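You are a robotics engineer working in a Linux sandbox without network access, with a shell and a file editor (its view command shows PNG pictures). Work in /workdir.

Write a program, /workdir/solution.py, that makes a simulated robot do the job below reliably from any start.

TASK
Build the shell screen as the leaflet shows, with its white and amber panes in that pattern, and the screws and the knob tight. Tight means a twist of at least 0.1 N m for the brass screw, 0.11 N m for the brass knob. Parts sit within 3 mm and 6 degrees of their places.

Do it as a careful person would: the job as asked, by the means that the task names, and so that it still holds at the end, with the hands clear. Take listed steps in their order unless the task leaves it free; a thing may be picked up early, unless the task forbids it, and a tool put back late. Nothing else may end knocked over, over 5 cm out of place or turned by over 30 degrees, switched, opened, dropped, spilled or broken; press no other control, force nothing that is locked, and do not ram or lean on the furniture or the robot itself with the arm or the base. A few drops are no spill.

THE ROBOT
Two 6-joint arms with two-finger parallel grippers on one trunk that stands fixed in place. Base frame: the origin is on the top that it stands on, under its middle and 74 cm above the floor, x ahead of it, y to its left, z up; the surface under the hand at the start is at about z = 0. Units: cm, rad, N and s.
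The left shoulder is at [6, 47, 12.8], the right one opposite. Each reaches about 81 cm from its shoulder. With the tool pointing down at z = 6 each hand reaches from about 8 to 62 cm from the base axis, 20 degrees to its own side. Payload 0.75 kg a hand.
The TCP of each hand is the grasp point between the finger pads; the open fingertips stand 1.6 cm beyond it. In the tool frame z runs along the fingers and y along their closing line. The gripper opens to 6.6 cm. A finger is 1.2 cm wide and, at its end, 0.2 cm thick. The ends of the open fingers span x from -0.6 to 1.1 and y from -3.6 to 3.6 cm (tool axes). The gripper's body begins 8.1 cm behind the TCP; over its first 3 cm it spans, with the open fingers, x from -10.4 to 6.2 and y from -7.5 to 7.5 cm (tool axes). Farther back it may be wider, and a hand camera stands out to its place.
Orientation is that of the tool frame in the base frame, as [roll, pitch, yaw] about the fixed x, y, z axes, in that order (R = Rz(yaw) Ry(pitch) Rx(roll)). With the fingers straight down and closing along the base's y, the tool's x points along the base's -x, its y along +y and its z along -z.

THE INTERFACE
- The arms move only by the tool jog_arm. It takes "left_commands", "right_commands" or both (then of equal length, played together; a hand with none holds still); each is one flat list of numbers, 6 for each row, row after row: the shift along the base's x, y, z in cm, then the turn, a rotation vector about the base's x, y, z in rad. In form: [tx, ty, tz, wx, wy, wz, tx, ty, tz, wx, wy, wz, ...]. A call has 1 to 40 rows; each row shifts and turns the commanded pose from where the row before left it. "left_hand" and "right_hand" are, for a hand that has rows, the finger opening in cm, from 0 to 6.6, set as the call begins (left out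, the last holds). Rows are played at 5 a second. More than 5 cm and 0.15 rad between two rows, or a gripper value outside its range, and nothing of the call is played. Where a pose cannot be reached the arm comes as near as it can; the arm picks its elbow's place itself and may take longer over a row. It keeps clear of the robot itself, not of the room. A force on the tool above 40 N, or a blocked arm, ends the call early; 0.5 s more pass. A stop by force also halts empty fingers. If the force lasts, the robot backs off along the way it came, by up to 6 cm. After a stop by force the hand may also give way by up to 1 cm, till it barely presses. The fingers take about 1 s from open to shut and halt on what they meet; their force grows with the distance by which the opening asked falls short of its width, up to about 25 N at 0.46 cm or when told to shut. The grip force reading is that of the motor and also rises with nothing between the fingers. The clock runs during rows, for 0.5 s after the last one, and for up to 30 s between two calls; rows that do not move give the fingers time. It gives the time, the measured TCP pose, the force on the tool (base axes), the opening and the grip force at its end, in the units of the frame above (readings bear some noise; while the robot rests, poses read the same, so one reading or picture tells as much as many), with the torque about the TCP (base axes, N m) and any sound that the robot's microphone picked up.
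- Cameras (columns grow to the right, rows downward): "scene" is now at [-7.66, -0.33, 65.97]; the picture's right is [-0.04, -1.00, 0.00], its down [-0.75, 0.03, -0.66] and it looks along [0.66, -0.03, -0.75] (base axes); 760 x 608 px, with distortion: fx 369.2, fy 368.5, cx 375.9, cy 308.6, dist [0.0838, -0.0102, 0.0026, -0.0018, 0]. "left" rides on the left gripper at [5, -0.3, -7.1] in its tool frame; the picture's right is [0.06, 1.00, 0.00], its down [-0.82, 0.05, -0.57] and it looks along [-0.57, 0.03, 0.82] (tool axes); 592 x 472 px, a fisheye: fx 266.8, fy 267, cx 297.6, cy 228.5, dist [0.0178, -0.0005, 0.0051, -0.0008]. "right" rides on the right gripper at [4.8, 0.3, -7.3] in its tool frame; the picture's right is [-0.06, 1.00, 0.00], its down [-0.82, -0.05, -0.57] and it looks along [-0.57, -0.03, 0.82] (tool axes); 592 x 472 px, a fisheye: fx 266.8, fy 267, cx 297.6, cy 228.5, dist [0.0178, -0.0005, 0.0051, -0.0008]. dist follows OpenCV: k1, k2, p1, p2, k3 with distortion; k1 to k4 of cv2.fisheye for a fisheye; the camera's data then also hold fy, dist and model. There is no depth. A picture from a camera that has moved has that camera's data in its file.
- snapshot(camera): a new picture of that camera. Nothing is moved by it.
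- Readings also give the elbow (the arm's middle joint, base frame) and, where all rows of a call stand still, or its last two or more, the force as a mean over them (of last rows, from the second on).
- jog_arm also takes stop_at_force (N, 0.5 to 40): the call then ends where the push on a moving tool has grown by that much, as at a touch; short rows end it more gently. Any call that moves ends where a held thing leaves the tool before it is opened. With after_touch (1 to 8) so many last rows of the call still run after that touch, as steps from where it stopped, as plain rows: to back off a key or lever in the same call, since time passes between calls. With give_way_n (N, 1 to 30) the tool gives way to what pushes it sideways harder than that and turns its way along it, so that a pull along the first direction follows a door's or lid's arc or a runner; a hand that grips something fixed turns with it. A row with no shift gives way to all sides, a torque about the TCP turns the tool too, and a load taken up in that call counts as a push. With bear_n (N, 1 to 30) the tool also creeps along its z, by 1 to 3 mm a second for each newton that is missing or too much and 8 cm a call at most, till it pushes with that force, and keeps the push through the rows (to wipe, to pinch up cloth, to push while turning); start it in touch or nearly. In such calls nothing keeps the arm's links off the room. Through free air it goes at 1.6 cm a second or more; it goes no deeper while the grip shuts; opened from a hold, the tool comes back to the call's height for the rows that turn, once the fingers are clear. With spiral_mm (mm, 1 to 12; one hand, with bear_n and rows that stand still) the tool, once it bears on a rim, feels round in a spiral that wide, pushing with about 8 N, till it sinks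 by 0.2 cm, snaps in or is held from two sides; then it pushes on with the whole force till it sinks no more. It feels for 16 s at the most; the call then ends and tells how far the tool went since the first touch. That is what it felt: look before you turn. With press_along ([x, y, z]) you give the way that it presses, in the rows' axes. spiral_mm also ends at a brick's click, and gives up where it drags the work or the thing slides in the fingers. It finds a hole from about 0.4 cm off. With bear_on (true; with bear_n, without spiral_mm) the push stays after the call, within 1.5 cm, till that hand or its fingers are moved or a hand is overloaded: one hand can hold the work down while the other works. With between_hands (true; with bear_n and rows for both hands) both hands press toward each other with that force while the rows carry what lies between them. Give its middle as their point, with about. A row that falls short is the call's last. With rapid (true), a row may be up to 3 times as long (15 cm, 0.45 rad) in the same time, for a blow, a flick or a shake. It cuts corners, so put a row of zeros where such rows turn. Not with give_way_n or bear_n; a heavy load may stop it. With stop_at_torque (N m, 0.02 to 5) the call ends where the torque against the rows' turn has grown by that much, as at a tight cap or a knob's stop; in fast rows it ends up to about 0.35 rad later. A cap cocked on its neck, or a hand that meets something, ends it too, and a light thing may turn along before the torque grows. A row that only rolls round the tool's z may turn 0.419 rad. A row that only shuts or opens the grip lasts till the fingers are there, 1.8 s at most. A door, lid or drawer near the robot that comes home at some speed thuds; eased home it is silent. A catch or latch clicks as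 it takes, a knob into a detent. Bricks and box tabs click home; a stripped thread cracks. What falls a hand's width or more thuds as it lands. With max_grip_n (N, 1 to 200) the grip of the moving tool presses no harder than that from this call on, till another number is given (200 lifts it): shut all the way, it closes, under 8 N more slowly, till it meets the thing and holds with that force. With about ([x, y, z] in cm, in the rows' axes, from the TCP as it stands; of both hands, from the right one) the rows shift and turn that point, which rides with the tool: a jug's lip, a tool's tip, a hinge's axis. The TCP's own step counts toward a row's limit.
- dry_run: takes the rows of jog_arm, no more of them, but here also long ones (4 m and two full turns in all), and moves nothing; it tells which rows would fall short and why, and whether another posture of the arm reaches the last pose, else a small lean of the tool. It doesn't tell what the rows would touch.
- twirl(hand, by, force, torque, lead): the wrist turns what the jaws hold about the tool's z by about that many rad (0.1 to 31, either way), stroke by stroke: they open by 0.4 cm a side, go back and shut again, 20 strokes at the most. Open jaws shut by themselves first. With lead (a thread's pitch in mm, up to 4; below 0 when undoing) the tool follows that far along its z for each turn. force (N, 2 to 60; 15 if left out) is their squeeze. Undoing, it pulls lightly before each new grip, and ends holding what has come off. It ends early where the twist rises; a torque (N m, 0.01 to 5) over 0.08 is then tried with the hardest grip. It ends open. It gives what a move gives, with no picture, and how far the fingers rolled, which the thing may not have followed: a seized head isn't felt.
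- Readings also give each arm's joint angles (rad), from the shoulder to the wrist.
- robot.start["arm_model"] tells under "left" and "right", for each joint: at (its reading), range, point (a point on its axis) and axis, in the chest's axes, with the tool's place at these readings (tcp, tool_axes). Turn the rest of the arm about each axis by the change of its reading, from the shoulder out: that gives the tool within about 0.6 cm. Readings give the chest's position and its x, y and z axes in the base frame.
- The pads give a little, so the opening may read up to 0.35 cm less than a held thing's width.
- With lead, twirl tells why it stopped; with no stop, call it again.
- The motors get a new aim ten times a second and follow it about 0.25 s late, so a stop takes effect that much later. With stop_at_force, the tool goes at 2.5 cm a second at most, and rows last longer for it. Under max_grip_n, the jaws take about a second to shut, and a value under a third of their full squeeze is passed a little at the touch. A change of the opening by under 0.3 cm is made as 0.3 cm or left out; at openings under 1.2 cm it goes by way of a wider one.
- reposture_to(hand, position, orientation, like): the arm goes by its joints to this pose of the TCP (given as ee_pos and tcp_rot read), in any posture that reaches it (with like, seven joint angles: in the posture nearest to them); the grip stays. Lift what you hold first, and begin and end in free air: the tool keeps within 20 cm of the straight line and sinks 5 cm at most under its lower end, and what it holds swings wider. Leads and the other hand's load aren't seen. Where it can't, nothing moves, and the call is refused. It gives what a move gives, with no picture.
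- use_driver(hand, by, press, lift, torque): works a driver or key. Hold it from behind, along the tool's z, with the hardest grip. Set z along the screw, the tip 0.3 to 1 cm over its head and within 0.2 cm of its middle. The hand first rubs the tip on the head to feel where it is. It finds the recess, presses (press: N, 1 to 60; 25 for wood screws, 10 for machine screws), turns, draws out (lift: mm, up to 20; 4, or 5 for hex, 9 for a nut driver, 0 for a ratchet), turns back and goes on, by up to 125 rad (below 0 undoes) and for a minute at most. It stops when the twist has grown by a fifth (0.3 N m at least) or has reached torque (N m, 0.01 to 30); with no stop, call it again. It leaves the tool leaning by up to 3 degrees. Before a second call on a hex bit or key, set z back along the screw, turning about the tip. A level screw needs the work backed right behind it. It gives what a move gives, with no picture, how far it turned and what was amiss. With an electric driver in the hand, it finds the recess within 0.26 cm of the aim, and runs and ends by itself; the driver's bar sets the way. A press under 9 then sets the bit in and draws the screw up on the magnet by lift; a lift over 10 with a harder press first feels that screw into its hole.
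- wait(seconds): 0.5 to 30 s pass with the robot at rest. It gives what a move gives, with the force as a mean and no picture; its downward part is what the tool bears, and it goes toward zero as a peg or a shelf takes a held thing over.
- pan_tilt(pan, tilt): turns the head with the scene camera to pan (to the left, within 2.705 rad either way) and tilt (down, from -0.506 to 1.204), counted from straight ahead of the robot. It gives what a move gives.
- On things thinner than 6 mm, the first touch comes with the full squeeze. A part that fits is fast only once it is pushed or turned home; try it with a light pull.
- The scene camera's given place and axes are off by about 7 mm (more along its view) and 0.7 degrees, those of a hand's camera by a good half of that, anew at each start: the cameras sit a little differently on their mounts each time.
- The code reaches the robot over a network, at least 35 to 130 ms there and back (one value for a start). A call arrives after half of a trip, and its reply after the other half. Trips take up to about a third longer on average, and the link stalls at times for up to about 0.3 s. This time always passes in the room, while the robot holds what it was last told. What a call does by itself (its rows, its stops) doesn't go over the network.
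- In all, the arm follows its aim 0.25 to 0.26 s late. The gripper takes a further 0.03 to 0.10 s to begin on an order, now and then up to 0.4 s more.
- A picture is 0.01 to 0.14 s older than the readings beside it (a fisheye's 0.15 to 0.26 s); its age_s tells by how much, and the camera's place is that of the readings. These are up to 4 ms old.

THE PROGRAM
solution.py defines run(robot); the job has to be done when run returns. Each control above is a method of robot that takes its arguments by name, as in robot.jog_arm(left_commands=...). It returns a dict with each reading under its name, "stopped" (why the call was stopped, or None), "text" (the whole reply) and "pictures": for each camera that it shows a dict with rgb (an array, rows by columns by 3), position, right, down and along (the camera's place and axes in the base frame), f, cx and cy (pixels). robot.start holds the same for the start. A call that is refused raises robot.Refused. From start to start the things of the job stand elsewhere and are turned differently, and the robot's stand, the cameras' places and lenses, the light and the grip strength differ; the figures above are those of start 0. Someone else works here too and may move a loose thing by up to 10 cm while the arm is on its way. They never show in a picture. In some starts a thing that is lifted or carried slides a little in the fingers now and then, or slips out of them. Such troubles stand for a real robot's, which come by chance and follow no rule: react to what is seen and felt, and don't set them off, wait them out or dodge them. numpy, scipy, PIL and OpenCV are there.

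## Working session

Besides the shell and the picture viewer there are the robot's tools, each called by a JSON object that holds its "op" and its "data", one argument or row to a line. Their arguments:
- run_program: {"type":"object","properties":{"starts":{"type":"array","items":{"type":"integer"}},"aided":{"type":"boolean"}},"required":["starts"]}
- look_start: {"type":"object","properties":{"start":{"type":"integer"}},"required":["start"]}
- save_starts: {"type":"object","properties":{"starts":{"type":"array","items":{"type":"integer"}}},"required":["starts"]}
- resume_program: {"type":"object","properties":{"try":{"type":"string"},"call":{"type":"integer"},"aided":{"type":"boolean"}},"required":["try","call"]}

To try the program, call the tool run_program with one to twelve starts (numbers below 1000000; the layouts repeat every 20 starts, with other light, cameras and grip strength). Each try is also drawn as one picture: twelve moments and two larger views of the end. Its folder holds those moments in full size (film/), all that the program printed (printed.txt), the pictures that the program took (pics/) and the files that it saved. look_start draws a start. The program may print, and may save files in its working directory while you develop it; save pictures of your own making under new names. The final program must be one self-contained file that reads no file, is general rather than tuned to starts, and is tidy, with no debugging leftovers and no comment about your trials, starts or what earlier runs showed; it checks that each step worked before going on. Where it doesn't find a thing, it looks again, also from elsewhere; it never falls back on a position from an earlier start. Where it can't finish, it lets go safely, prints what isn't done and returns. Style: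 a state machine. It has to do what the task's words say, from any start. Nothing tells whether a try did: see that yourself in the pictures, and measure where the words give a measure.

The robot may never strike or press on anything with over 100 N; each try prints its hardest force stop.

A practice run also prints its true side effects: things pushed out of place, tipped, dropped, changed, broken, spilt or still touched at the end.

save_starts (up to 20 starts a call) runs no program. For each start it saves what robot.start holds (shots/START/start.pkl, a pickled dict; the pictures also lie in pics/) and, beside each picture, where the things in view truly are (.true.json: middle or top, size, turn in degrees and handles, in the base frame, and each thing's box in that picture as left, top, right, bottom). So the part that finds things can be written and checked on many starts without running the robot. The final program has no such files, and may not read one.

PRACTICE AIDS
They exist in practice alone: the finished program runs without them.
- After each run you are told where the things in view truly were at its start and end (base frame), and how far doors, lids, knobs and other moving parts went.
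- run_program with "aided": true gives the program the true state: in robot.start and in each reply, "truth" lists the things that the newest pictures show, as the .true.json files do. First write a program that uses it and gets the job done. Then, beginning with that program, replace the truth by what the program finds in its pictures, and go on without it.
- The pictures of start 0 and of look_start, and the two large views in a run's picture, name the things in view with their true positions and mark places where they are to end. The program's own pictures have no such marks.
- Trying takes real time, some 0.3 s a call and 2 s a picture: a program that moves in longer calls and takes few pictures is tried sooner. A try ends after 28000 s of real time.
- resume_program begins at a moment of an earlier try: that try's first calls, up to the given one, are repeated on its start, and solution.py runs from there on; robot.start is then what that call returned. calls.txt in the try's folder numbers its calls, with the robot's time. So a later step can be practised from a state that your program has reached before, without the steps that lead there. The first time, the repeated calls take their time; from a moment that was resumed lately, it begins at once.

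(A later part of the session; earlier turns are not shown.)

```bash
cd /workdir && cat src/a_base.py src/c_arm.py
```

```text
"""Builds the shell screen: posts, lower panes, cross bars, upper panes, rail, screws, knob.

The head camera finds each thing roughly. The hand cameras then fit its edges to a model, both
where it lies and in the fingers. Sightings of the frame keep the arms calibrated. A state machine
(class Job) takes the parts through the leaflet's order and checks each step. A part that was moved
or has fallen is searched for, picked up as it lies and, if need be, set upright in the other hand.

Units are cm and rad. A pose is a 4 x 4 matrix, in the base frame unless said otherwise.
"""
import itertools
from collections import namedtuple
from enum import Enum

import cv2
import numpy as np
from scipy.linalg import block_diag
from scipy.spatial import ConvexHull
from scipy.spatial.transform import Rotation


class Trouble(Exception):
    """A step did not work out."""


# ---------------------------------------------------------------------------------------------
# Rigid motions
# ---------------------------------------------------------------------------------------------

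def twist(six):
    """The pose for a shift and a rotation vector."""
    matrix = np.eye(4)
    matrix[:3, 3] = six[:3]
    matrix[:3, :3] = Rotation.from_rotvec(six[3:]).as_matrix()
    return matrix


def untwist(matrix):
    return np.r_[matrix[:3, 3], Rotation.from_matrix(matrix[:3, :3]).as_rotvec()]


def pose(x=0.0, y=0.0, z=0.0, yaw=0.0):
    return twist([x, y, z, 0, 0, yaw])


def inverse(matrix):
    return np.linalg.inv(matrix)


def carry(matrix, points):
    return np.asarray(points) @ matrix[:3, :3].T + matrix[:3, 3]


def adjoint(matrix):
    """Maps a small twist in a pose's own axes to the same motion in its parent's axes."""
    turn = matrix[:3, :3]
    return np.block([[turn, np.cross(matrix[:3, 3], turn.T).T], [np.zeros((3, 3)), turn]])


def gap(goal, start):
    """The shift and the turn, in base axes, that lead from one pose to another."""
    turn = Rotation.from_matrix(goal[:3, :3] @ start[:3, :3].T)
    return np.r_[goal[:3, 3] - start[:3, 3], turn.as_rotvec()]


def nudged(matrix, six):
    """A pose after a shift and a turn in base axes."""
    return pose(*matrix[:3, 3]) @ twist(six) @ pose(*-matrix[:3, 3]) @ matrix


def heading(matrix):
    return np.arctan2(matrix[1, 0], matrix[0, 0])


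def tilt_of(matrix):
    return np.arccos(min(1, abs(matrix[2, 2])))


def levelled(matrix):
    return pose(*matrix[:3, 3], heading(matrix))


def wrap(angle):
    return (angle + np.pi) % (2 * np.pi) - np.pi


def direction(angle):
    return np.array([np.cos(angle), np.sin(angle)])


def spread(*sigmas):
    return np.diag(np.square(sigmas))


def raised(matrix, height):
    return pose(z=height) @ matrix


HALF_TURN = pose(yaw=np.pi)
DOWNWARD = twist([0, 0, 0, 0, np.pi, 0])


def hand(x=0.0, y=0.0, z=0.0, yaw=0.0, tilt=0.0):
    """A tool pose with the fingers down. The camera looks towards yaw; tilt swings them that way."""
    return pose(x, y, z, yaw) @ twist([0, 0, 0, 0, -tilt, 0]) @ DOWNWARD


# ---------------------------------------------------------------------------------------------
# Models of the things, as convex pieces. The origin is under the middle, x runs lengthwise.
# ---------------------------------------------------------------------------------------------

NOTHING, WOOD, HOLE, BRASS, WHITE, AMBER, PINE, BLACK, STEEL, HANDLE, TABLE, SHADE = range(12)

TRAY_FLOOR = 0.4
BASE_TOP = 2.91
POST_TOP = 16.8
POST_LENGTH = 15.7
TENON = 1.81
BAY = 6.74
END_POST = 10.4
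SCREW_HOLE = 10.58
BAR_HEIGHT = 1.55
RAIL_HEIGHT = 1.68
STUD_TOP = 2.85
SHANK = 1.56
SCREW_HEAD = 0.47


def box(x0, x1, y0, y1, z0, z1, material=WOOD):
    return np.array(list(itertools.product((x0, x1), (y0, y1), (z0, z1))), float), material


def slab(half_x, half_y, z0, z1, material=WOOD):
    return box(-half_x, half_x, -half_y, half_y, z0, z1, material)


def rod(x, profile, material):
    """An upright round piece; the profile lists radius and height."""
    angles = np.arange(20) * np.pi / 10
    return np.array([(x + r * np.cos(a), r * np.sin(a), z) for r, z in profile for a in angles]), material


def cheeks(x0, x1, z0, z1):
    """The two walls of a groove with its flared mouth."""
    outline = ((0.8, z0), (0.16, z0), (0.16, z1 - 1.0), (0.54, z1), (0.8, z1))
    return [(np.array([(x, side * y, z) for x in (x0, x1) for y, z in outline]), WOOD) for side in (1, -1)]


def moved(pieces, matrix):
    return [(carry(matrix, corners), material) for corners, material in pieces]


def both_ends(pieces):
    return pieces + moved(pieces, HALF_TURN)


def pane(material):
    outline = ((2.8, 0.0), (3.0, 0.2), (3.0, 5.8), (2.8, 6.0))
    return [(np.array([(s * x, y, z) for s in (1, -1) for y in (-0.125, 0.125) for x, z in outline]), material)]


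FRAME = [slab(12.14, 4.4, 0.79, BASE_TOP), slab(12.5, 5.0, 0.22, 0.79)] + both_ends(
    [box(9.82, 11.41, -0.8, 0.8, BASE_TOP, POST_TOP), *cheeks(9.36, 9.82, BASE_TOP, POST_TOP),
     box(2.89, 3.85, -0.82, 0.82, BASE_TOP - 0.01, BASE_TOP + 0.002, HOLE),
     rod(SCREW_HOLE, [(0.315, POST_TOP - 0.01), (0.315, POST_TOP + 0.002)], HOLE)])
POST = [slab(0.3, 0.8, TENON, POST_LENGTH), slab(0.44, 0.76, 0.1, TENON)] + both_ends(
    cheeks(0.3, 0.74, TENON, POST_LENGTH))
BAR = [slab(2.5, 0.575, 0, BAR_HEIGHT)] + both_ends([box(2.5, 2.98, -0.125, 0.125, 0, BAR_HEIGHT)])
RAIL = [slab(12.05, 1.256, 0, RAIL_HEIGHT), rod(0, [(0.28, RAIL_HEIGHT), (0.28, STUD_TOP)], BRASS)] + both_ends(
    [rod(SCREW_HOLE, [(0.34, RAIL_HEIGHT - 0.01), (0.34, RAIL_HEIGHT + 0.002)], HOLE)])
SCREW = [rod(0, [(0.3, 0), (0.3, SHANK)], BRASS), rod(0, [(0.54, SHANK), (0.54, 1.93), (0.4, 2.03)], BRASS)]
KNOB = [rod(0, [(1.31, 0), (1.31, 1.5), (1.22, 1.75), (1.08, 1.92), (0.1, 2.8)], BRASS)]
SHAFT = [rod(0, [(0.14, 0), (0.265, 0.3), (0.265, 1.4)], BLACK), rod(0, [(0.28, 1.4), (0.28, 4.25)], STEEL)]
DRIVER = SHAFT + [rod(0, [(1.28, 4.25), (1.41, 4.5), (1.32, 5.4)], BRASS),
                  rod(0, [(1.32, 5.4), (1.69, 6.43), (1.74, 8.67)], BLACK),
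                  rod(0, [(1.74, 8.67), (1.41, 9.15), (0.7, 9.5)], BRASS)]

# One finger in the tool frame, y counted from its pad: its outline as the hand camera sees it,
# and hulls of all that it hides.
FINGER_OUTLINE = np.array([(1.66, 1.84, -2.47), (1.19, 0.79, -0.07), (0.89, 0.02, 1.53),
                           (-0.11, -0.01, 1.45), (-2.1, 0.55, -3.95)])
FINGER_HULLS = [np.r_[FINGER_OUTLINE, [(-2.35, 0.65, -5.0), (1.9, 2.4, -4.5)]],
                np.array([(1.85 + 0.85 * np.cos(a), y, -5.05 + 0.85 * np.sin(a))
                          for a in np.arange(12) * np.pi / 6 for y in (0.75, 3.1)]
                         + list(itertools.product((-1.9, 2.2), (0.77, 3.1), (-5.7, -7.5))))]
FINGERTIP = 1.55


class Shape:
    """Convex pieces with points strewn along their edges. Cover hides edges but offers none."""

    SPACING = 0.08

    def __init__(self, pieces, cover=()):
        self.pieces = pieces
        self.solids = []
        for corners, material in [*pieces, *cover]:
            planes = ConvexHull(corners).equations
            self.solids.append((planes[np.unique(planes.round(5), axis=0, return_index=True)[1]], material))
        strewn = [edge for corners, _ in pieces for edge in self._edges(corners)]
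        self.points, self.tangents, self.faces = map(np.concatenate, zip(*strewn))

    def contains(self, points):
        return np.any([(points @ planes[:, :3].T + planes[:, 3]).max(-1) < 0 for planes, _ in self.solids], 0)

    def _edges(self, corners):
        hull = ConvexHull(corners)
        normals = hull.equations[:, :3]
        for i, neighbours in enumerate(hull.neighbors):
            for j in neighbours[neighbours > i]:
                a, b = corners[np.intersect1d(hull.simplices[i], hull.simplices[j])]
                length = np.linalg.norm(b - a)
                if normals[i] @ normals[j] < 0.9999 and length > 0.05:
                    count = max(1, round(length / self.SPACING))
                    yield (a + np.outer((np.arange(count) + 0.5) / count, b - a),
                           np.tile((b - a) / length, (count, 1)), np.tile(normals[[i, j]], (count, 1, 1)))


def cast(origin, rays, bodies):
    """What each ray meets first among bodies (shape, pose): distance, material and normal."""
    count = len(rays)
    distance, materials, normals = np.full(count, 1e3), np.full(count, NOTHING), np.zeros((count, 3))
    for shape, place in bodies:
        start, ways = carry(inverse(place), origin), rays @ place[:3, :3]
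        for planes, material in shape.solids:
            slope = ways @ planes[:, :3].T
            slope[np.abs(slope) < 1e-9] = 1e-9
            crossing = -(planes[:, :3] @ start + planes[:, 3]) / slope
            entries = np.where(slope < 0, crossing, -np.inf)
            entry = entries.max(1)
            hit = (entry > 0) & (entry < np.where(slope > 0, crossing, np.inf).min(1)) & (entry < distance - 1e-6)
            distance[hit], materials[hit] = entry[hit], material
            normals[hit] = planes[entries[hit].argmax(1), :3] @ place[:3, :3].T
    return distance, materials, normals


# ---------------------------------------------------------------------------------------------
# Arms
# ---------------------------------------------------------------------------------------------

JOINTS = [0, 1, 3, 4, 5, 6]
WAIST, SHOULDER, ELBOW, FOREARM, WRIST, ROLL = range(6)
WIDE_OPEN = 6.6
FULL_GRIP = 200
ROLL_RANGE = 2.85


class Kinematics:
    """An arm's chain of joints, from the model that the robot gives."""

    STRAIGHT_ELBOW = 0.24
    LEAST_ELBOW = 0.36

    def __init__(self, model, chest):
        self.rest = np.array(model["at"])[JOINTS]
        self.limits = np.array(model["range"])[JOINTS] + [0.08, -0.08]
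        self.limits[2, 0] = self.LEAST_ELBOW
        self.points = np.array(model["point"])[JOINTS] + chest
        axes = np.array(model["axis"])[JOINTS]
        self.axes = axes / np.linalg.norm(axes, axis=1, keepdims=True)
        self.tool = pose(*np.add(model["tcp"], chest))
        self.tool[:3, :3] = Rotation.from_matrix(np.transpose(model["tool_axes"])).as_matrix()

    def forward(self, joints):
        """The tool's pose, and the joints' twists in base axes as columns."""
        chain, twists = np.eye(4), []
        turns = Rotation.from_rotvec(self.axes * (joints - self.rest)[:, None]).as_matrix()
        for point, axis, turn in zip(self.points, self.axes, turns):
            link = np.eye(4)
            link[:3, :3], link[:3, 3] = turn, point - turn @ point
            twists.append(np.r_[carry(chain, point), chain[:3, :3] @ axis])
            chain = chain @ link
        points, axes = np.hsplit(np.array(twists), 2)
        return chain @ self.tool, np.c_[np.cross(points, axes), axes].T

    def solve(self, goal, seed):
        """The joint angles near a seed that come closest to a pose."""
        joints, weights = np.array(seed, float), np.array([1, 1, 1, 20, 20, 20])
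        for _ in range(40):
            tool, twists = self.forward(joints)
            miss = gap(goal, tool) * weights
            if np.abs(miss).max() < 1e-3:
                break
            jacobian = adjoint(pose(*-tool[:3, 3])) @ twists * weights[:, None]
            step = np.linalg.solve(jacobian.T @ jacobian + 0.05 * np.eye(6), jacobian.T @ miss)
            joints += step * min(1, 0.3 / np.abs(step).max())
        return joints

    def reaches(self, goal):
        joints = wrap(self.solve(goal, self.rest))
        within = np.all((joints > self.limits[:, 0]) & (joints < self.limits[:, 1]))
        return within and np.abs(gap(goal, self.forward(joints)[0])).max() < 0.02


class Arm:
    """Moves one arm to true poses. It allows for the joints' offsets, sag and friction."""

    SLACK = np.array([0.6, 1.5, 1.5, 1, 1, 2]) * 1e-3
    LEARNING = 0.4

    def __init__(self, robot, side):
        start = robot.start
        self.robot, self.side = robot, side
        self.sign = 1 if side == "left" else -1
        self.shoulder = np.array([6, 47 * self.sign])
        self.chain = Kinematics(start["arm_model"][side], start["chest position"])
        self._read(start)
        self._guess_aim()
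        self.offsets = np.zeros(6)
        self.mount = self.given_mount = inverse(self.tool) @ camera_pose(start["pictures"][side])

    def _read(self, reply):
        read = pose(*reply[f"{self.side}_ee_pos"])
        read[:3, :3] = Rotation.from_euler("xyz", reply[f"{self.side}_tcp_rot"]).as_matrix()
        self.joints = self.chain.solve(read, np.array(reply[f"{self.side}_joint angles"])[JOINTS])
        self.width = reply[f"{self.side}_gripper_width"]

    def _guess_aim(self):
        """Takes the arm to be commanded to stay where it is. The next move tells how true that was."""
        self.aim = self.chain.forward(self.joints - self._sag_and_friction(self.joints)[0])[0]
        self.learning = 1

    @property
    def tool(self):
        """Where the tool truly is."""
        return self.chain.forward(self.joints + self.offsets)[0]

    def bearing(self, place):
        """The direction from the shoulder to a place."""
        return np.arctan2(*(place[:2, 3] - self.shoulder)[::-1])

    def leaning(self, goal, point=(0, 0, 0)):
        """A pose, leant outwards about a point of the tool as far as it takes to come within reach."""
        pivot = pose(*carry(goal, point), self.bearing(goal))
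        leant = (pivot @ twist([0, 0, 0, 0, -lean, 0]) @ inverse(pivot) @ goal for lean in np.arange(0, 0.3, 0.015))
        return next(filter(self.chain.reaches, leant), goal)

    def _jog(self, aims, width=None, **options):
        """Plays aims, one a row. Tells why the robot stopped early, if it did."""
        rows = list(map(gap, aims, [self.aim, *aims]))
        if width is not None:
            options[f"{self.side}_hand"] = float(width)
        reply = self.robot.jog_arm(**{f"{self.side}_commands": np.ravel(rows).tolist()}, **options)
        self._read(reply)
        self.aim = aims[-1]
        short = "out of reach" in reply["text"]
        if reply["stopped"] or short:
            self._guess_aim()
        if short:
            raise Trouble(f"the {self.side} arm fell short")
        return reply["stopped"]

    def _sag_and_friction(self, joints):
        """How far each joint hangs from its aim in a posture, and how far it trails when it moves."""
        lever = np.linalg.norm(self.chain.forward(joints)[0][:2, 3] - self.shoulder)
        return np.array([[0, 0.5 * lever, 12, 0, 0, 0], [2.2, 5 + 0.29 * lever, 5.2, 1.8, 3.7, 2.6]]) * 1e-3

    def _play(self, postures, width=None, touching=False):
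        """Plays joint readings, one a row. At the end the lead is taken off, or the joints would creep on."""
        resting, joints, ways, aims = self.chain.solve(self.aim, self.joints), self.joints, np.zeros(6), []
        for posture in postures:
            moving = np.abs(posture - joints) > self.SLACK
            ways = np.where(moving, np.sign(posture - joints), ways)
            joints = np.where(moving, posture, joints)
            sag, friction = self._sag_and_friction(joints)
            resting = np.where(ways == 0, resting, joints - sag)
            aims.append(resting + ways * friction)
        aims += [aims[-1]] * (3 if width is None else max(3, 5 - len(aims))) + [resting]
        aims = [self.aim] + [self.chain.forward(aim)[0] for aim in aims]
        rows = []
        for start, row in zip(aims, map(gap, aims[1:], aims)):
            parts = int(max(np.linalg.norm(row[:3]) / 4.8, np.linalg.norm(row[3:]) / 0.145)) + 1
            rows += [nudged(start, row * (part + 1) / parts) for part in range(parts)]
        for first in range(0, len(rows), 40):
            if why := self._jog(rows[first:first + 40], width):
                raise Trouble(f"the {self.side} arm was stopped: {why}")
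        if not touching:
            self.aim = self.chain.forward(resting - self.learning * (joints - self.joints) * (ways != 0))[0]
            self.learning = self.LEARNING

    def follow(self, path, **options):
        """Plays true poses, one a row. The option touching says that something may hold the tool back."""
        postures = list(itertools.accumulate(path, lambda seed, goal: self.chain.solve(goal, seed),
                                             initial=self.joints + self.offsets))
        stretched = min(posture[ELBOW] for posture in postures) < self.chain.STRAIGHT_ELBOW
        if stretched or np.abs(gap(path[-1], self.chain.forward(postures[-1])[0])).max() > 0.05:
            raise Trouble(f"the {self.side} arm cannot reach that far")
        self._play(postures[1:] - self.offsets, **options)

    def bend_elbow(self):
        """Gets the arm out of a full stretch, from which a straight way may not lead back. The tool rises a little."""
        if self.joints[ELBOW] < self.chain.LEAST_ELBOW:
            joints = self.joints + (0.6 - self.joints[ELBOW]) * np.array([0, -0.8, 1, 0, -0.3, 0])
            goal = self.chain.forward(joints)[0]
            self._read(self.robot.reposture_to(
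                hand=self.side, position=goal[:3, 3].tolist(), like=np.insert(joints, 2, 0).tolist(),
                orientation=Rotation.from_matrix(goal[:3, :3]).as_euler("xyz").tolist()))
            self._guess_aim()

    def _slopes(self, point):
        """Where a point of the tool is, and how each joint moves it."""
        tool, twists = self.chain.forward(self.joints + self.offsets)
        here = carry(tool, point)
        return here, (adjoint(pose(*-here)) @ twists)[:3]

    def line_up(self, point, target, height, tolerance=0.06):
        """Brings a point of the tool so high over a target that the shoulder alone lets it down there.

        The elbow, which sticks and slips the most, stays still.
        """
        for _ in range(8):
            here, slopes = self._slopes(point)
            change = np.zeros(6)
            change[[WAIST, SHOULDER, WRIST]] = np.linalg.solve(slopes[:, [WAIST, SHOULDER, WRIST]], target - here)
            change[SHOULDER] += height / slopes[2, SHOULDER]
            change *= np.linalg.norm(slopes * change, axis=0) > np.array([1, 4, 0, 0, 1, 0]) * tolerance
            if not change.any():
                break
            self._play([self.joints + change])

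    def dip(self, depth):
        """Lets the tool down, or up, by the shoulder alone."""
        change = np.eye(6)[SHOULDER] * -depth / self._slopes((0, 0, 0))[1][2, SHOULDER]
        self._play([self.joints + share * change for share in np.linspace(0.25, 1, 4)], touching=depth > 0)

    def _glide(self, start, goal, step):
        """Poses on the straight way to a goal, with a soft start and end. The wrist never winds up."""
        first, last = (np.r_[end[:3, 3], untwist(pose(yaw=-self.bearing(end)) @ end @ DOWNWARD)[3:]]
                       for end in (start, goal))
        turn = max(np.linalg.norm((last - first)[3:]), np.linalg.norm(gap(goal, start)[3:]))
        count = int(np.ceil(1.25 * max(np.linalg.norm((last - first)[:3]) / step, turn / 0.13) + 0.01))
        speeds = np.minimum(np.minimum(np.arange(1, count + 1), np.arange(count, 0, -1)), 1 + count / 5)
        for six in first + np.outer(np.cumsum(speeds) / speeds.sum(), last - first):
            yield pose(*six[:3], self.bearing(twist(six))) @ twist([0, 0, 0, *six[3:]]) @ DOWNWARD

    def move(self, *goals, step=3.0, **options):
        legs = zip((self.tool, *goals), goals)
        self.follow([target for start, goal in legs for target in self._glide(start, goal, step)], **options)

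    def settle(self, goal, point=(0, 0, 0), sideways=0.08, upward=0.3):
        """Nudges the tool until a point of it is this near to its place in the goal."""
        for _ in range(5):
            miss = carry(goal, point) - carry(self.tool, point)
            turn = np.linalg.norm(gap(goal, self.tool)[3:])
            if np.hypot(*miss[:2]) < sideways and abs(miss[2]) < upward and turn < 0.02:
                return
            self.move(goal, step=0.6)
        if (carry(self.tool, point) - carry(goal, point))[2] > upward + 0.2:
            raise Trouble(f"something is under the {self.side} hand")

    def touch_down(self, way=None):
        """Goes on in short steps, along the fingers or a given way, till something holds the tool back or for 1 cm."""
        way = self.tool[:3, 2] if way is None else np.array(way)
        for goal in [pose(*depth * way) @ self.tool for depth in (0.25, 0.5, 0.75, 1)]:
            self.move(goal, step=0.3, touching=True)
            if gap(goal, self.tool)[:3] @ way > 0.17:
                break

    def grip(self, width, force=FULL_GRIP):
        self._jog([self.aim] * 7, width, max_grip_n=force)

    def roll(self, to, step, point=(0, 0, 0), **options):
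        """Rolls the wrist to a clockwise angle, about a point of the tool. Tells whether a twist stopped it."""
        turn = to + self.sign * self.joints[ROLL]
        angles = np.linspace(0, turn, min(40, int(abs(turn) / step) + 1) + 1)
        aims = [self.aim @ pose(*point, angle) @ inverse(pose(*point)) for angle in angles[1:]]
        why = self._jog((aims + aims[-1:] * 3)[:40], **options)
        if why and "torque" not in why and "left the tool" not in why:
            raise Trouble(f"the {self.side} arm was stopped: {why}")
        return bool(why) and "torque" in why

    def snapshot(self):
        picture = self.robot.snapshot(camera=self.side)["pictures"][self.side]
        self.joints = self.chain.solve(camera_pose(picture) @ inverse(self.given_mount), self.joints)
        return View(picture, self.tool @ self.mount)

    def hide_fingers(self, view):
        for hull in FINGER_HULLS:
            for side in (1, -1):
                view.hide(carry(self.tool, (hull + [0, self.width / 2, 0]) * [1, side, 1]))

    def look(self):
        """A view from the hand, without its own fingers."""
        view = self.snapshot()
        self.hide_fingers(view)
        return view

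    def fit_fingers(self, covariance):
        """Corrects the camera's place on the hand by the fingers' outline. Gives the doubt that is left."""
        view, tool = self.snapshot(), self.tool
        corners = [(FINGER_OUTLINE + [0, self.width / 2, 0]) * [1, side, 1] for side in (1, -1)]
        strewn = [(a + share * (b - a), side * (b - a) / np.linalg.norm(b - a))
                  for side, finger in zip((1, -1), corners)
                  for a, b, count in zip(finger, finger[1:], (14, 20, 10, 50))
                  for share in np.linspace(0.06, 0.94, count)]
        points, tangents = map(np.array, zip(*strewn))
        edges = Outline(points, tangents, view.across(tool, points, tangents)[1],
                        np.tile([BLACK, NOTHING], (len(points), 1)), np.zeros((len(points), 2)),
                        np.ones(len(points), bool))
        rough = align_colours(view, list(silhouettes(view, edges, [BLACK])), tool, covariance)
        found = align_edges(view, edges, rough, tool, covariance)
        if found.score < 0.6:
            raise Trouble(f"the {self.side} camera does not make out its fingers")
        self.mount = inverse(found.pose) @ view.camera
        return found.covariance


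class Calibration:
    """A Kalman filter over the arms' joint offsets, the three cameras' mounts and the frame's pose."""

    BLOCKS = {"left": 0, "right": 12, "scene": 24, "frame": 30}
    JOINT_ERRORS = np.array([0.025, 0.015, 0.02, 0.055, 0.04, 0.04])

    def __init__(self, robot, arms):
        self.robot, self.arms = robot, arms
        for arm in arms.values():
            arm.offsets, arm.mount = np.zeros(6), arm.given_mount
        self.head = camera_pose(robot.start["pictures"]["scene"])
        self.frame = np.eye(4)
        arm_doubt = spread(*self.JOINT_ERRORS, *np.zeros(6))
        self.doubt = block_diag(arm_doubt, arm_doubt, spread(0.5, 0.5, 0.8, 0.012, 0.012, 0.012), np.zeros((6, 6)))

    def _block(self, name, skip=0):
        return slice(self.BLOCKS[name] + skip, self.BLOCKS[name] + skip + 6)

    def _reset(self, block, covariance):
        self.doubt[block, :] = self.doubt[:, block] = 0
        self.doubt[block, block] = covariance

    def set_mount(self, arm, covariance):
        """Takes over the doubt that the fit of an arm's fingers has left."""
        to_camera = adjoint(inverse(arm.mount))
        self._reset(self._block(arm.side, 6), to_camera @ covariance @ to_camera.T)

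    def set_frame(self, place, shift, turn):
        """The frame stands flat on the table, within about this shift and turn of a place."""
        self.frame = pose(*place[:2, 3], 0, heading(place))
        self._reset(self._block("frame"), spread(shift, shift, 0.02, 0.001, 0.001, turn))

    def loosen_frame(self, shift, turn):
        """The frame may have been nudged by about this much."""
        self.doubt[self._block("frame"), self._block("frame")] += spread(shift, shift, 0, 0, 0, turn)

    def turn_frame_round(self):
        """Swaps the names of the frame's two like ends."""
        self.frame = self.frame @ HALF_TURN
        swap = block_diag(np.eye(self.BLOCKS["frame"]), adjoint(HALF_TURN))
        self.doubt = swap @ self.doubt @ swap.T

    def overview(self):
        return View(self.robot.snapshot(camera="scene")["pictures"]["scene"], self.head)

    def sight_frame(self, view, shape, arm=None, others=(), least_score=0.6):
        """Fits the frame in a view of the head or of an arm. A good fit corrects everything."""
        effects = np.zeros((6, len(self.doubt)))
        if arm is None:
            effects[:, self._block("scene")] = adjoint(view.camera)
        else:
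            joints = self._block(arm.side)
            self.doubt[joints, joints] += spread(*0.025 * self.JOINT_ERRORS)
            effects[:, joints] = arm.chain.forward(arm.joints + arm.offsets)[1]
            effects[:, self._block(arm.side, 6)] = adjoint(view.camera)
        effects = -adjoint(inverse(self.frame)) @ effects
        effects[:, self._block("frame")] = np.eye(6)
        prior = effects @ self.doubt @ effects.T + spread(0.01, 0.01, 0.01, 0.0005, 0.0005, 0.0005)
        found = fit(view, shape, self.frame, prior, others)
        if found.score < least_score:
            return False
        gain = self.doubt @ effects.T @ np.linalg.inv(prior)
        self.doubt -= gain @ (prior - found.covariance) @ gain.T
        seen = inverse(view.camera) @ found.pose
        for _ in range(3):
            self._correct(gain @ untwist(inverse(self.frame) @ view.camera @ seen))
            view.camera = self.head if arm is None else arm.tool @ arm.mount
        return True

    def _correct(self, change):
        """Applies a change. The filter is linear, so a large one leaves some doubt behind."""
        for arm in self.arms.values():
            arm.offsets = arm.offsets + change[self._block(arm.side)]
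            arm.mount = arm.mount @ twist(change[self._block(arm.side, 6)])
        self.head = self.head @ twist(change[self._block("scene")])
        self.frame = self.frame @ twist(change[self._block("frame")])
        self.doubt += spread(*0.08 * change)
```

```bash
cd /workdir && sed -n 1,520p src/d_job.py
```

```text
# ---------------------------------------------------------------------------------------------
# The parts and the leaflet's steps
# ---------------------------------------------------------------------------------------------

# What a search looks for, its model (none for the part itself), the places on it for parts,
# and the turns to try where its footprint does not tell them apart.
Stand = namedtuple("Stand", "footprint shape places turns", defaults=[None, [pose()], [pose()]])
# grip: the hand's pose at the part's place. thickness: the part's size between the fingers.
# symmetry: how many turns about the vertical leave it the same. entry: the height of its foot where it
# first meets the screen. twist: N m at which turning ends. lying: the pose of its model at its place.
Kind = namedtuple("Kind", "name side pieces stand grip thickness symmetry entry twist lying toppled",
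                  defaults=[None, np.eye(4), False])
Step = namedtuple("Step", "kind seat deed", defaults=["fit the"])

RAIL_FOOT = 16.15
RAIL_TOP = RAIL_FOOT + RAIL_HEIGHT
PAD_MIDDLE = 0.35
HANDLE_MIDDLE = 6.9
ROUND = 360
FINGER_END = pose(PAD_MIDDLE, 0, FINGERTIP)


def turns(count):
    return [pose(yaw=2 * np.pi * k / count) for k in range(count)]


def pine_stand(length, width, height, *layout):
    """Only the top of a stand offers edges, as its sides may lie in deep shade."""
    top = slab(length / 2, width / 2, height - 0.01, height, PINE)
    sides = slab(length / 2, width / 2, 0, height - 0.01, SHADE)
    return Stand(Footprint(length, width, height, PINE), Shape([top], [sides]), *layout)


ON_RACK = pine_stand(23.2, 7.85, 1.53, [pose(x, 0, 0, np.pi / 2) for x in range(-10, 11, 4)])
ON_HOLDER = pine_stand(3.62, 4.02, 1.93, [pose(z=0.08)], turns(16)[:8])
ON_BLOCK = pine_stand(6.62, 2.84, 0.88, [pose(-1.745), pose(1.745)])

GROOVED_POST = Kind("post", "left", POST, ON_HOLDER, hand(PAD_MIDDLE, 0, 14.7), 1.6, 2, BASE_TOP)
WHITE_PANE = Kind("white pane", "left", pane(WHITE), ON_RACK, hand(PAD_MIDDLE, 0, 5.7), 0.25, 2, POST_TOP)
AMBER_PANE = WHITE_PANE._replace(name="amber pane", pieces=pane(AMBER))
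CROSS_BAR = Kind("cross bar", "right", BAR, Stand(Footprint(5.4, 1.4, 1.55, WOOD)),
                 hand(PAD_MIDDLE, 0, 1.95), 1.15, 2, POST_TOP)
TOP_RAIL = Kind("top rail", "right", RAIL, Stand(Footprint(24.1, 2.5, 1.7, WOOD)),
                hand(PAD_MIDDLE, 0, 1.95), 2.5, 2, POST_TOP)
BRASS_SCREW = Kind("screw", "right", SCREW, ON_BLOCK, hand(0.1, 0, 3.0), 1.08, ROUND, RAIL_TOP, 0.05)
BRASS_KNOB = Kind("knob", "right", KNOB, Stand(Footprint(2.4, 2.4, 2.0, BRASS)),
                  hand(0.1, 0, 2.1), 2.56, ROUND, RAIL_FOOT + STUD_TOP, 0.14)
SCREWDRIVER = Kind("screwdriver", "right", DRIVER, Stand(Footprint(5.4, 3.2, 3.0, HANDLE), turns=turns(2)),
                   hand(0.1, 0, 1.88, np.pi), 3.3, 1, RAIL_TOP + SCREW_HEAD, 0.16,
                   twist([HANDLE_MIDDLE, 0, 1.0, 0, 0.09 - np.pi / 2, 0]))

HOVER = 0.6
TOP_TO_X = twist([0, 0, 0, 0, np.pi / 2, 0])
TOP_TO_Y = twist([0, 0, 0, -np.pi / 2, 0, 0])
QUARTER_TURN = pose(yaw=np.pi / 2)


def toppled(kind, size, lying, thickness, symmetry, looks=1, x=0.0, **hand_turn):
    """A part on its side. The fingers end just over the floor at x; looks counts the ways it may point."""
    stand = Stand(Footprint(*size, kind.pieces[0][1]), turns=turns(looks))
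    grip = hand(x, 0, HOVER, **hand_turn) @ inverse(FINGER_END)
    return kind._replace(stand=stand, grip=grip, thickness=thickness, symmetry=symmetry, lying=lying, toppled=True)


def standing(kind, size, looks=1):
    """A part that is upright, but not in its stand."""
    return kind._replace(stand=Stand(Footprint(*size, kind.pieces[0][1]), turns=turns(4)[:looks]))


# The ways in which each part may lie after a fall, each of them also raised or tilted.
LIES = {lies[0].name: lies for lies in [
    [*(toppled(GROOVED_POST, (15.7, 1.5, 1.5), pose(-7.85, 0, height) @ TOP_TO_X @ turn, thickness, 1, 2)
       for height, turn, thickness in ((0.8, QUARTER_TURN, 1.48), (0.74, pose(), 1.6))),
     standing(GROOVED_POST, (1.5, 1.6, 15.7), 2)],
    *([toppled(kind, (6, 6, 0.25), pose(-3, 0, 0.125) @ TOP_TO_X @ QUARTER_TURN, 6, 4), standing(kind, (6, 0.25, 6))]
      for kind in (WHITE_PANE, AMBER_PANE)),
    [CROSS_BAR, toppled(CROSS_BAR, (5.4, 1.55, 1.15), pose(0, -0.775, 0.575) @ TOP_TO_Y, 5.96, 2, yaw=np.pi / 2)],
    [TOP_RAIL, toppled(TOP_RAIL, (24.1, 1.7, 2.5), pose(0, -0.84, 1.256) @ TOP_TO_Y, RAIL_HEIGHT, 1, 2, x=-6)],
    [toppled(BRASS_SCREW, (2, 0.9, 0.9), twist([-1, 0, 0.3, 0, -0.15, 0]) @ TOP_TO_X @ QUARTER_TURN, 0.6, 1, 2,
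             x=-0.6, tilt=0.3), standing(BRASS_SCREW, (1.1, 1.1, 2.1))],
    [BRASS_KNOB, toppled(BRASS_KNOB, (2.6, 2.6, 2.6), pose(-1.2, 0, 1.31) @ TOP_TO_X @ QUARTER_TURN, 2.56, 1, 8,
                         x=-0.5)],
    [SCREWDRIVER]]}
# Only the right hand reaches the screwdriver's place, so the left one takes it by the shaft and hands it over.
DRIVER_BY_SHAFT = SCREWDRIVER._replace(grip=hand(4.1, 0, 1 + FINGERTIP, np.pi), thickness=0.56, toppled=True)


def across_bays(kinds, height):
    return [Step(kind, pose(x, 0, height)) for kind, x in zip(kinds, (-BAY, 0, BAY))]


LEAFLET = [Step(GROOVED_POST, pose(x, 0, BASE_TOP - TENON)) for x in (-BAY / 2, BAY / 2)]
LEAFLET += across_bays([WHITE_PANE, AMBER_PANE, WHITE_PANE], 2.93)
LEAFLET += across_bays([CROSS_BAR] * 3, 8.98)
LEAFLET += across_bays([AMBER_PANE, WHITE_PANE, AMBER_PANE], 10.55)
LEAFLET += [Step(TOP_RAIL, pose(z=RAIL_FOOT))]
LEAFLET += [Step(BRASS_SCREW, pose(x, 0, RAIL_TOP - SHANK)) for x in (-SCREW_HOLE, SCREW_HOLE)]
LEAFLET += [Step(SCREWDRIVER, pose(x, 0, SCREWDRIVER.entry, np.pi), "tighten a screw with the")
            for x in (-SCREW_HOLE, SCREW_HOLE)]
LEAFLET += [Step(SCREWDRIVER, None, "put back the"), Step(BRASS_KNOB, pose(z=RAIL_TOP))]


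# ---------------------------------------------------------------------------------------------
# The job
# ---------------------------------------------------------------------------------------------

State = Enum("State", "CALIBRATE PARK FIND SEARCH DRAG GRASP HAND_OVER STAND_UP CARRY INSERT FASTEN TIGHTEN "
                      "STOW CHECK RECOVER GIVE_UP FINISH DONE")

PATIENCE = 8
CLEAR_HEIGHT = 23.0
LOWEST_IN_BAY = 13.2
PIVOT = np.array([0, 0, 0.2])
LIGHT_GRIP = 12
PIVOT_LEAN = 0.32
PRESS = 0.5
STEEPEST_TILT = 1.42
SEEN = 0.43
SURE_STAND = 0.68
IN_STAND = spread(0.2, 0.2, 0.04, 0.01, 0.01, 0.05)
VIEW_MISMATCH = spread(0.03, 0.03, 0.08, 0.002, 0.002, 0.004)
AIM_SHIFTS = [(0, 0)] * 2 + [0.1 * direction(k * 2.4) for k in range(6)]
MEETING = (20, 0, 28)
WHOLE_TABLE = (-2, 48, -56, 56)

# Leans of the hand about its fingertips, sideways and forwards.
LEANS = list(itertools.product((0, -0.15, 0.15, -0.3, 0.3), (0, -0.15, 0.15, 0.3, 0.45, 0.6)))

# Where the frame may stand for the left arm, the best first: its near post's x and y, and its yaw.
BERTHS = [(12.8, 0, 0.28), (12.8, 0, 0.24), (12.8, 0, 0.2), (12.8, 2, 0.08), (12.8, 3.3, 0)]


def tow_path(frame, post, goal):
    """Poses of the frame as its end post (at x = post) is drawn to a point and the other end trails.

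    A long tow keeps some pull on the frame, which takes the trailing end away from the trays.
    """
    path, point, yaw = [frame], carry(frame, (post, 0, 0))[:2], heading(frame)
    outward = np.pi * (post < 0)
    while (distance := np.linalg.norm(goal - point)) > 0.05:
        off_axis = wrap(np.arctan2(*(goal - point)[::-1]) - yaw - outward)
        if distance > 13:
            off_axis = np.clip(off_axis, -1.3, 1.3)
        point = point + min(0.8, distance) * direction(yaw + outward + off_axis)
        yaw += min(0.8, distance) * np.sin(off_axis) / (2 * END_POST)
        path.append(pose(*point, 0, yaw) @ pose(-post))
    return path


def face_match(view, lie, place):
    """How well a lying part's upper face looks as it should, from 0 to 1.

    A flat white pane is brighter than the table. A post shows a dark line where a groove faces up.
    The rail's stud shows from near.
    """
    if lie.name == TOP_RAIL.name and view.fisheye:
        stud = list(itertools.product(np.linspace(-1, 1, 11), (-0.3, 0, 0.3), (RAIL_HEIGHT + 0.5, STUD_TOP - 0.2)))
        return likeness(sample(view.rgb, view.project(carry(place @ lie.lying, stud))), BRASS).max()
    if lie.name == WHITE_PANE.name and lie.toppled and tilt_of(place) < 0.3:
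        face = carry(place, list(itertools.product((-2, 0, 2), (-2, 0, 2), [0.25])))
        return above(np.median(sample(view.rgb[..., 1], view.project(face))), 165, 8)
    if lie.name == GROOVED_POST.name:
        post, heights = place @ lie.lying, np.arange(0.2, POST_LENGTH, 0.4)
        up = post[2, :3].round()
        across = np.linspace(-0.5, 0.5, 11)[:, None, None] * np.cross(up, (0, 0, 1))
        red = sample(view.rgb[..., 0], view.project(carry(post, 0.7 * up + across + np.outer(heights, (0, 0, 1)))))
        grooved = (up[0] != 0) & (heights > TENON) & (heights < POST_LENGTH - 0.8)
        return np.mean((red.min(0) < 0.7 * red.max(0)) == grooved)
    return 1


def lie_doubt(lie, shift, rise, slack):
    """The doubt about a part's place as it lies. Slack is how far its ends may be off by a turn."""
    half = np.array(lie.stand.footprint[:3]) / 2
    angles = np.minimum(slack / np.sqrt(half @ half - half ** 2), [0.08, 0.08, 0.3])
    to_middle = adjoint(pose(z=half[2]))
    return to_middle @ spread(shift, shift, rise, *angles) @ to_middle.T


def grips(arm, kind):
    """Whether shut fingers stand as far apart as they would on a part. The pads give a little."""
    return max(0.05, 0.85 * kind.thickness - 0.35) < arm.width < kind.thickness + 0.25


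def slant_of(held):
    """The angle by which a held screwdriver's tip stands off the hand's axis."""
    x, y, z = held[:3, 3] - PIVOT
    return np.arctan2(np.hypot(x, y), z)


def swing_of(held):
    """The part of that angle that comes of pivoting between the pads."""
    x, _, z = held[:3, 3] - PIVOT
    return np.arctan2(x, z)


def swung(held, swing):
    """A held screwdriver's pose once it has pivoted to this angle and leans towards neither pad."""
    x, y, z = held[:3, 3] - PIVOT
    turn = Rotation.from_euler("yxy", [-swing_of(held), np.arctan2(y, np.hypot(x, z)), swing])
    return twist([*PIVOT, *turn.as_rotvec()]) @ pose(*-PIVOT) @ held


class Job:
    """The state machine. Each state's method does its work and gives the next state.

    A setback leads by RECOVER and PARK to the stage that the present step has reached.
    The attribute kind is the step's part as it was found: how it lies and which arm has it.
    """

    def __init__(self, robot):
        self.robot = robot
        self.arms = {side: Arm(robot, side) for side in ("left", "right")}
        self.world = Calibration(robot, self.arms)
        self.screen = Shape(FRAME)
        self.berths = {}
        self.done = 0
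        self.kind = self.step.kind
        self.stage = State.CALIBRATE
        self.setbacks = 0
        self.place = None
        self.lean = np.eye(4)
        self.stands = []
        self.earlier = None
        self.held = None
        self.driver_home = None

    def run(self, state=State.CALIBRATE):
        while state is not State.DONE:
            try:
                state = getattr(self, state.name.lower())()
            except (Trouble, self.robot.Refused) as trouble:
                print(f"{state.name}: {trouble}")
                self.setbacks += 1
                if self.setbacks <= PATIENCE:
                    state = State.RECOVER
                else:
                    state = State.GIVE_UP if self.setbacks <= 2 * PATIENCE else State.DONE
        if self.done < len(LEAFLET):
            print("Not done:", ", ".join(f"{step.deed} {step.kind.name}" for step in LEAFLET[self.done:]))

    @property
    def step(self):
        return LEAFLET[min(self.done, len(LEAFLET) - 1)]

    @property
    def arm(self):
        return self.arms[self.kind.side]

    @property
    def helper(self):
        return next(arm for arm in self.arms.values() if arm is not self.arm)

    @property
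    def seat(self):
        return self.world.frame @ self.step.seat

    def reach_stage(self, stage):
        self.stage = stage
        return stage

    def count_step(self):
        """The present step is done: the model of the screen grows by its part."""
        self.done += 1
        self.kind, self.setbacks = self.step.kind, 0
        built = [piece for step in LEAFLET[:self.done] if step.kind is not SCREWDRIVER
                 for piece in moved(step.kind.pieces, step.seat)]
        self.screen = Shape(FRAME + [piece for piece in built if piece[1] == WOOD],
                            [piece for piece in built if piece[1] != WOOD])
        self.stage = State.FIND

    # ----- Ways through the room

    def travel(self, arm, goal, height=CLEAR_HEIGHT, **options):
        """Up, across and down."""
        ends = [raised(end, max(0, height - end[2, 3])) for end in (arm.tool, goal)]
        arm.move(*map(arm.leaning, ends), goal, **options)

    def withdraw(self, arm):
        """Parks an arm, with what it holds, out of the other's way and out of the head's view."""
        rest, height = hand(22, 31 * arm.sign, 26, -0.6 * arm.sign), CLEAR_HEIGHT
        if arm is self.arm and self.held is not None:
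            height = max(self.kind.entry + 1.6 + self.held[2, 3], 20)
            rest = hand(15, 20 * arm.sign, height)
        if np.linalg.norm(gap(rest, arm.tool)[:3]) > 2:
            self.travel(arm, rest, height)

    def withdraw_both(self):
        for arm in (self.arm, self.helper):
            self.withdraw(arm)

    def surveys(self, arm, places):
        """Views of the table, each with the arm that took it: from the head, then from a hand."""
        yield self.world.overview(), None
        for x, y in places:
            self.travel(arm, hand(x, y * arm.sign, 26, 0, 0.1), width=WIDE_OPEN)
            yield arm.look(), arm

    # ----- The frame

    def find_frame(self):
        last = self.world.frame
        for view, arm in self.surveys(self.helper, [(16, 8), (24, 14)]):
            for guess in [last, *scan(view, Footprint(24.5, 9.2, 2.9, WOOD), 0, (8, 52, -24, 24), 2)]:
                turned = np.cos(heading(guess) - heading(last)) < 0
                self.world.set_frame(guess @ HALF_TURN if turned else guess, 0.5, 0.04)
                if self.world.sight_frame(view, self.screen, arm):
                    return
        self.world.set_frame(last, 0.5, 0.04)
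        raise Trouble("the frame is not to be seen")

    def sight_frame(self, arm):
        """Fits the frame in a new view from a hand: near where it was, or else farther off."""
        view = arm.look()
        if not self.world.sight_frame(view, self.screen, arm):
            self.world.loosen_frame(0.4, 0.04)
            if not self.world.sight_frame(view, self.screen, arm):
                raise Trouble("the frame is not where it was")
        return view

    def choose_berths(self, view):
        """For each arm, the best berth whose outer edge is bare table."""
        for corners, _ in FRAME:
            view.hide(carry(self.world.frame, corners))
        for arm in self.arms.values():
            berths = [pose(x, y * arm.sign, 0, yaw * arm.sign) @ pose(END_POST) for x, y, yaw in BERTHS]
            edge = np.linspace((-4, 5.6 * arm.sign, 0), (12.8, 5.6 * arm.sign, 0), 30)
            pixels = view.project(np.array([carry(berth, edge) for berth in berths]))
            blocked = (view.shows(pixels) * (sample(likeness(view.rgb, TABLE), pixels) < 0.5)).sum(1)
            self.berths[arm.side] = berths[np.argmin(np.maximum(blocked, 1))]

    def calibrate(self):
        """Finds each camera's place on its hand, then the joints' offsets from views of the frame."""
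        self.world = Calibration(self.robot, self.arms)
        for arm in self.arms.values():
            self.travel(arm, hand(4, 22 * arm.sign, 6, 0, -0.4))
            covariance = spread(0.35, 0.35, 0.35, 0.008, 0.008, 0.008)
            for width in (WIDE_OPEN, 2):
                arm.grip(width)
                covariance = arm.fit_fingers(covariance)
            self.world.set_mount(arm, covariance)
            self.withdraw(arm)
        self.find_frame()
        for arm in self.arms.values():
            frame = self.world.frame
            for turn, distance, tilt, height in ((0.5, 18, 0.45, 22), (0, 12, 0.1, 23), (-0.5, 18, 0.3, 27)):
                yaw = arm.bearing(frame) + turn * arm.sign
                arm.move(hand(*(frame[:2, 3] - distance * direction(yaw)), height, yaw, tilt), width=WIDE_OPEN)
                self.sight_frame(arm)
            self.withdraw(arm)
        view = self.earlier = self.world.overview()
        if not self.world.sight_frame(view, self.screen):
            raise Trouble("the frame has moved")
        self.choose_berths(view)
        ends = carry(self.world.frame, [(-END_POST, 0, 0), (END_POST, 0, 0)])[:, :2]
        if np.linalg.norm(ends - BERTHS[0][:2], axis=1).argmin():
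            self.world.turn_frame_round()
        self.stage = State.FIND
        return State.PARK

    def tow_reach(self, way, arm, grip, over):
        """As much of the frame's way as an arm can go with a grip and a pose over it (in the frame's axes)."""
        poses = (grip, raised(grip, 1.5), over)
        return list(itertools.takewhile(lambda frame: all(arm.chain.reaches(frame @ each) for each in poses), way))

    def tow(self, post, goal):
        """Draws the end post at x = post towards a point, with the arm and the grip that get farthest."""
        railed = any(step.kind is TOP_RAIL for step in LEAFLET[:self.done])
        height, thickness = (RAIL_TOP + 0.1, TOP_RAIL.thickness) if railed else (POST_TOP - 2.3, 1.6)
        arms = [self.helper, self.arm] if self.held is None else [self.helper]
        plans = [(arm, hand(post, 0, height, 0, tilt), hand(post - 15 * tilt, 0, height + 5.5, 0, 1.6 * tilt))
                 for tilt in (0, 0.15, 0.3) for arm in arms]
        way = tow_path(self.world.frame, post, goal)
        arm, grip, over = max(plans, key=lambda plan: len(self.tow_reach(way, *plan)))
        self.withdraw(self.helper if arm is self.arm else self.arm)
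        self.travel(arm, self.world.frame @ over, height + 5.5, width=5)
        self.sight_frame(arm)
        way = [frame @ grip for frame in self.tow_reach(tow_path(self.world.frame, post, goal), arm, grip, over)]
        if not way:
            raise Trouble("the frame is out of reach")
        arm.move(raised(way[0], 1.5), way[0])
        arm.settle(way[0], sideways=0.15)
        arm.grip(0)
        if abs(arm.width - thickness) > 0.4:
            raise Trouble("the fingers missed the frame")
        arm.follow(way, touching=True)
        arm.move(pose(*0.7 * gap(way[-1], arm.tool)[:2]) @ way[-1], step=0.5, touching=True)
        self.world.set_frame(arm.tool @ inverse(grip), 0.6, 0.06)
        arm.grip(5)
        arm.move(self.world.frame @ over)
        self.sight_frame(arm)
        self.withdraw(arm)

    def berth(self, side):
        """Brings the frame close, with its far end on a side."""
        for tolerance in np.linspace(0.8, 2, 7) + (self.kind.twist is not None):
            ends = [carry(frame, [(-END_POST, 0, 0), (END_POST, 0, 0)])[:, :2]
                    for frame in (self.world.frame, self.berths[side])]
            (near, far), (near_goal, far_goal) = ends
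            far_goal = near + 2 * END_POST * (far_goal - near) / np.linalg.norm(far_goal - near)
            if np.linalg.norm(near - near_goal) > tolerance + 0.2:
                self.tow(-END_POST, near_goal)
            elif np.linalg.norm(far - far_goal) > tolerance:
                self.tow(END_POST, far_goal)
            else:
                return
        raise Trouble("the frame would not go where the arms reach it")

    def park(self):
        self.berth(self.helper.side if self.kind.toppled else self.arm.side)
        return self.stage

    # ----- Finding a part

    def facing(self, place):
        """A part's place, turned as far as its shape allows towards a straight wrist."""
        off = wrap(heading(place @ self.kind.grip @ DOWNWARD) - self.arm.bearing(place))
        least = wrap(self.kind.symmetry * off) / self.kind.symmetry
        return place @ pose(yaw=np.clip(least, -ROLL_RANGE, ROLL_RANGE) - off)

    def over_place(self, height=0.0):
        """The hand's pose for the grasp of the part, or that much short of it."""
        return self.arm.leaning(self.facing(self.place) @ self.kind.grip @ self.lean @ pose(z=-height))

    def opening(self, room):
        """The opening of the fingers that leaves this much room about the part."""
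        return min(self.kind.thickness + room, WIDE_OPEN)

    def resting_doubt(self, shift, rise):
        """The doubt about the stand's place, or about the part's if it has none."""
        return spread(shift, shift, rise, 0.007, 0.007, min(0.15, 2 * shift / self.kind.stand.footprint.length))

    def hide_frame(self, view):
        for corners, _ in (slab(12.5, 5, 0, BASE_TOP), slab(12.1, 1.3, 0, 21)):
            view.hide(carry(self.world.frame, corners))

    def candidates(self, view):
        """Where a view shows parts of the wanted kind, each with its stand, in the order to take them."""
        stand, shape = self.kind.stand, Shape(moved(self.kind.pieces, self.kind.lying))
        self.hide_frame(view)
        area = (6, 56, *sorted((2 * self.arm.sign, 56 * self.arm.sign)))
        found = []
        for rough in scan(view, stand.footprint, TRAY_FLOOR, area, 5):
            stands, doubt = [], self.resting_doubt(0.5, 0.1)
            if stand.shape:
                rough, _, score = best_fit(view, stand.shape, rough @ stand.turns, doubt)
                if score < SURE_STAND:
                    continue
                stands, doubt = [(stand.shape, rough)], IN_STAND
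            fits = [best_fit(view, shape, rough @ place @ stand.turns, doubt, stands) for place in stand.places]
            found += [(each, stands) for each in fits if each.score > 0.4 or self.kind is BRASS_SCREW]
        found.sort(key=lambda each: -each[0].score)
        if self.kind is GROOVED_POST:
            found.sort(key=lambda each: (each[0].score < 0.6, round(each[0].pose[0, 3] / 5)))
        return [(each.pose, stands) for each, stands in found[:4]]

    def sight_place(self, shift, rise):
        """Fits the stand and then the part from the hand over them. Tells whether the part is there."""
        view, doubt, stand = self.arm.look(), self.resting_doubt(shift, rise), self.kind.stand
        if stand.shape:
            found = best_fit(view, stand.shape, self.stands[0][1] @ stand.turns, doubt)
            if found.score < SURE_STAND:
                return False
            self.place = min(found.pose @ stand.places, key=lambda each: np.linalg.norm(gap(each, self.place)[:3]))
            self.stands, doubt = [(stand.shape, found.pose)], IN_STAND
        shape = Shape(moved(self.kind.pieces, self.kind.lying))
        found = best_fit(view, shape, self.place @ stand.turns, doubt, self.stands)
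        self.place = levelled(found.pose) if self.kind is self.step.kind else found.pose
        return found.score > self.least_score()

    def least_score(self):
        """How well a resting part has to fit its model. The screwdriver's handle is not quite round."""
        return 0.45 if self.step.kind is SCREWDRIVER else 0.58

    def find(self):
        """Looks for the part among its fellows. One without a stand may have fallen there in any way."""
        if self.setbacks and not self.kind.stand.shape:
            return State.SEARCH
        if not self.setbacks:
            self.earlier = self.world.overview()
        self.lean = np.eye(4)
        for view, _ in self.surveys(self.arm, [(20, 30), (28, 38), (26, 20)]):
            for self.place, self.stands in self.candidates(view):
                self.travel(self.arm, self.over_place(6), width=self.opening(3))
                if self.sight_place(0.4, 0.15):
                    return State.GRASP
        return State.SEARCH

    # ----- A part that has fallen or been moved

    def best_lie(self, view, place, shift, rise):
        """The best fit about a place among the ways in which the part may lie, and that way."""
        fits = []
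        for lie in LIES[self.kind.name]:
            for guess in place @ lie.stand.turns:
                found = fit(view, Shape(moved(lie.pieces, lie.lying)), guess, lie_doubt(lie, shift, rise, 0.3),
                            [(self.screen, self.world.frame)])
                match = face_match(view, lie, found.pose)
                fits.append((found.score * match, found._replace(score=found.score * (match > 0.5)), lie))
        return max(fits, key=lambda each: each[0])[1:]

    def locate(self, lie, spot, clue, views):
        """How well the part fits near a spot in one way of lying, that way, and its place. Round parts lie level."""
        pieces, screen = moved(lie.pieces, lie.lying), (self.screen, self.world.frame)
        length, width, height, material = lie.stand.footprint
        bounds = slab(length / 2 + 0.3, width / 2 + 0.3, 0, height + 0.1)[0]
        corners = np.concatenate([each for each, _ in pieces]).clip(bounds[0], bounds[-1])
        clues = [clue, *((view, likeness(view.rgb, material)) for view in views)]
        place, score = rummage(clues, corners, spot, 0.1 if lie.twist else 0.45, screen)
        doubt = lie_doubt(lie, 0.25, 0.25, 0.3)
        for view in views:
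            found = fit(view, Shape(pieces), place, doubt, [screen])
            place, doubt, score = found.pose, found.covariance + 4 * VIEW_MISMATCH, score + found.score / len(views)
        return score, lie, place

    def has_room(self, tool, half):
        """Whether the hand, opened by half to each side, reaches a pose and stays clear of the screen."""
        x, y, z = carry(inverse(tool) @ self.world.frame, self.screen.points).T
        body = (z < -7.5) & (x > -11) & (x < 6.8) & (np.abs(y) < half + 4.8)
        fingers = (np.abs(x) < 1.7 - 0.3 * z) & (np.abs(y) < half + 1.2 - 0.45 * z) & (z < FINGERTIP) & (z > -8)
```

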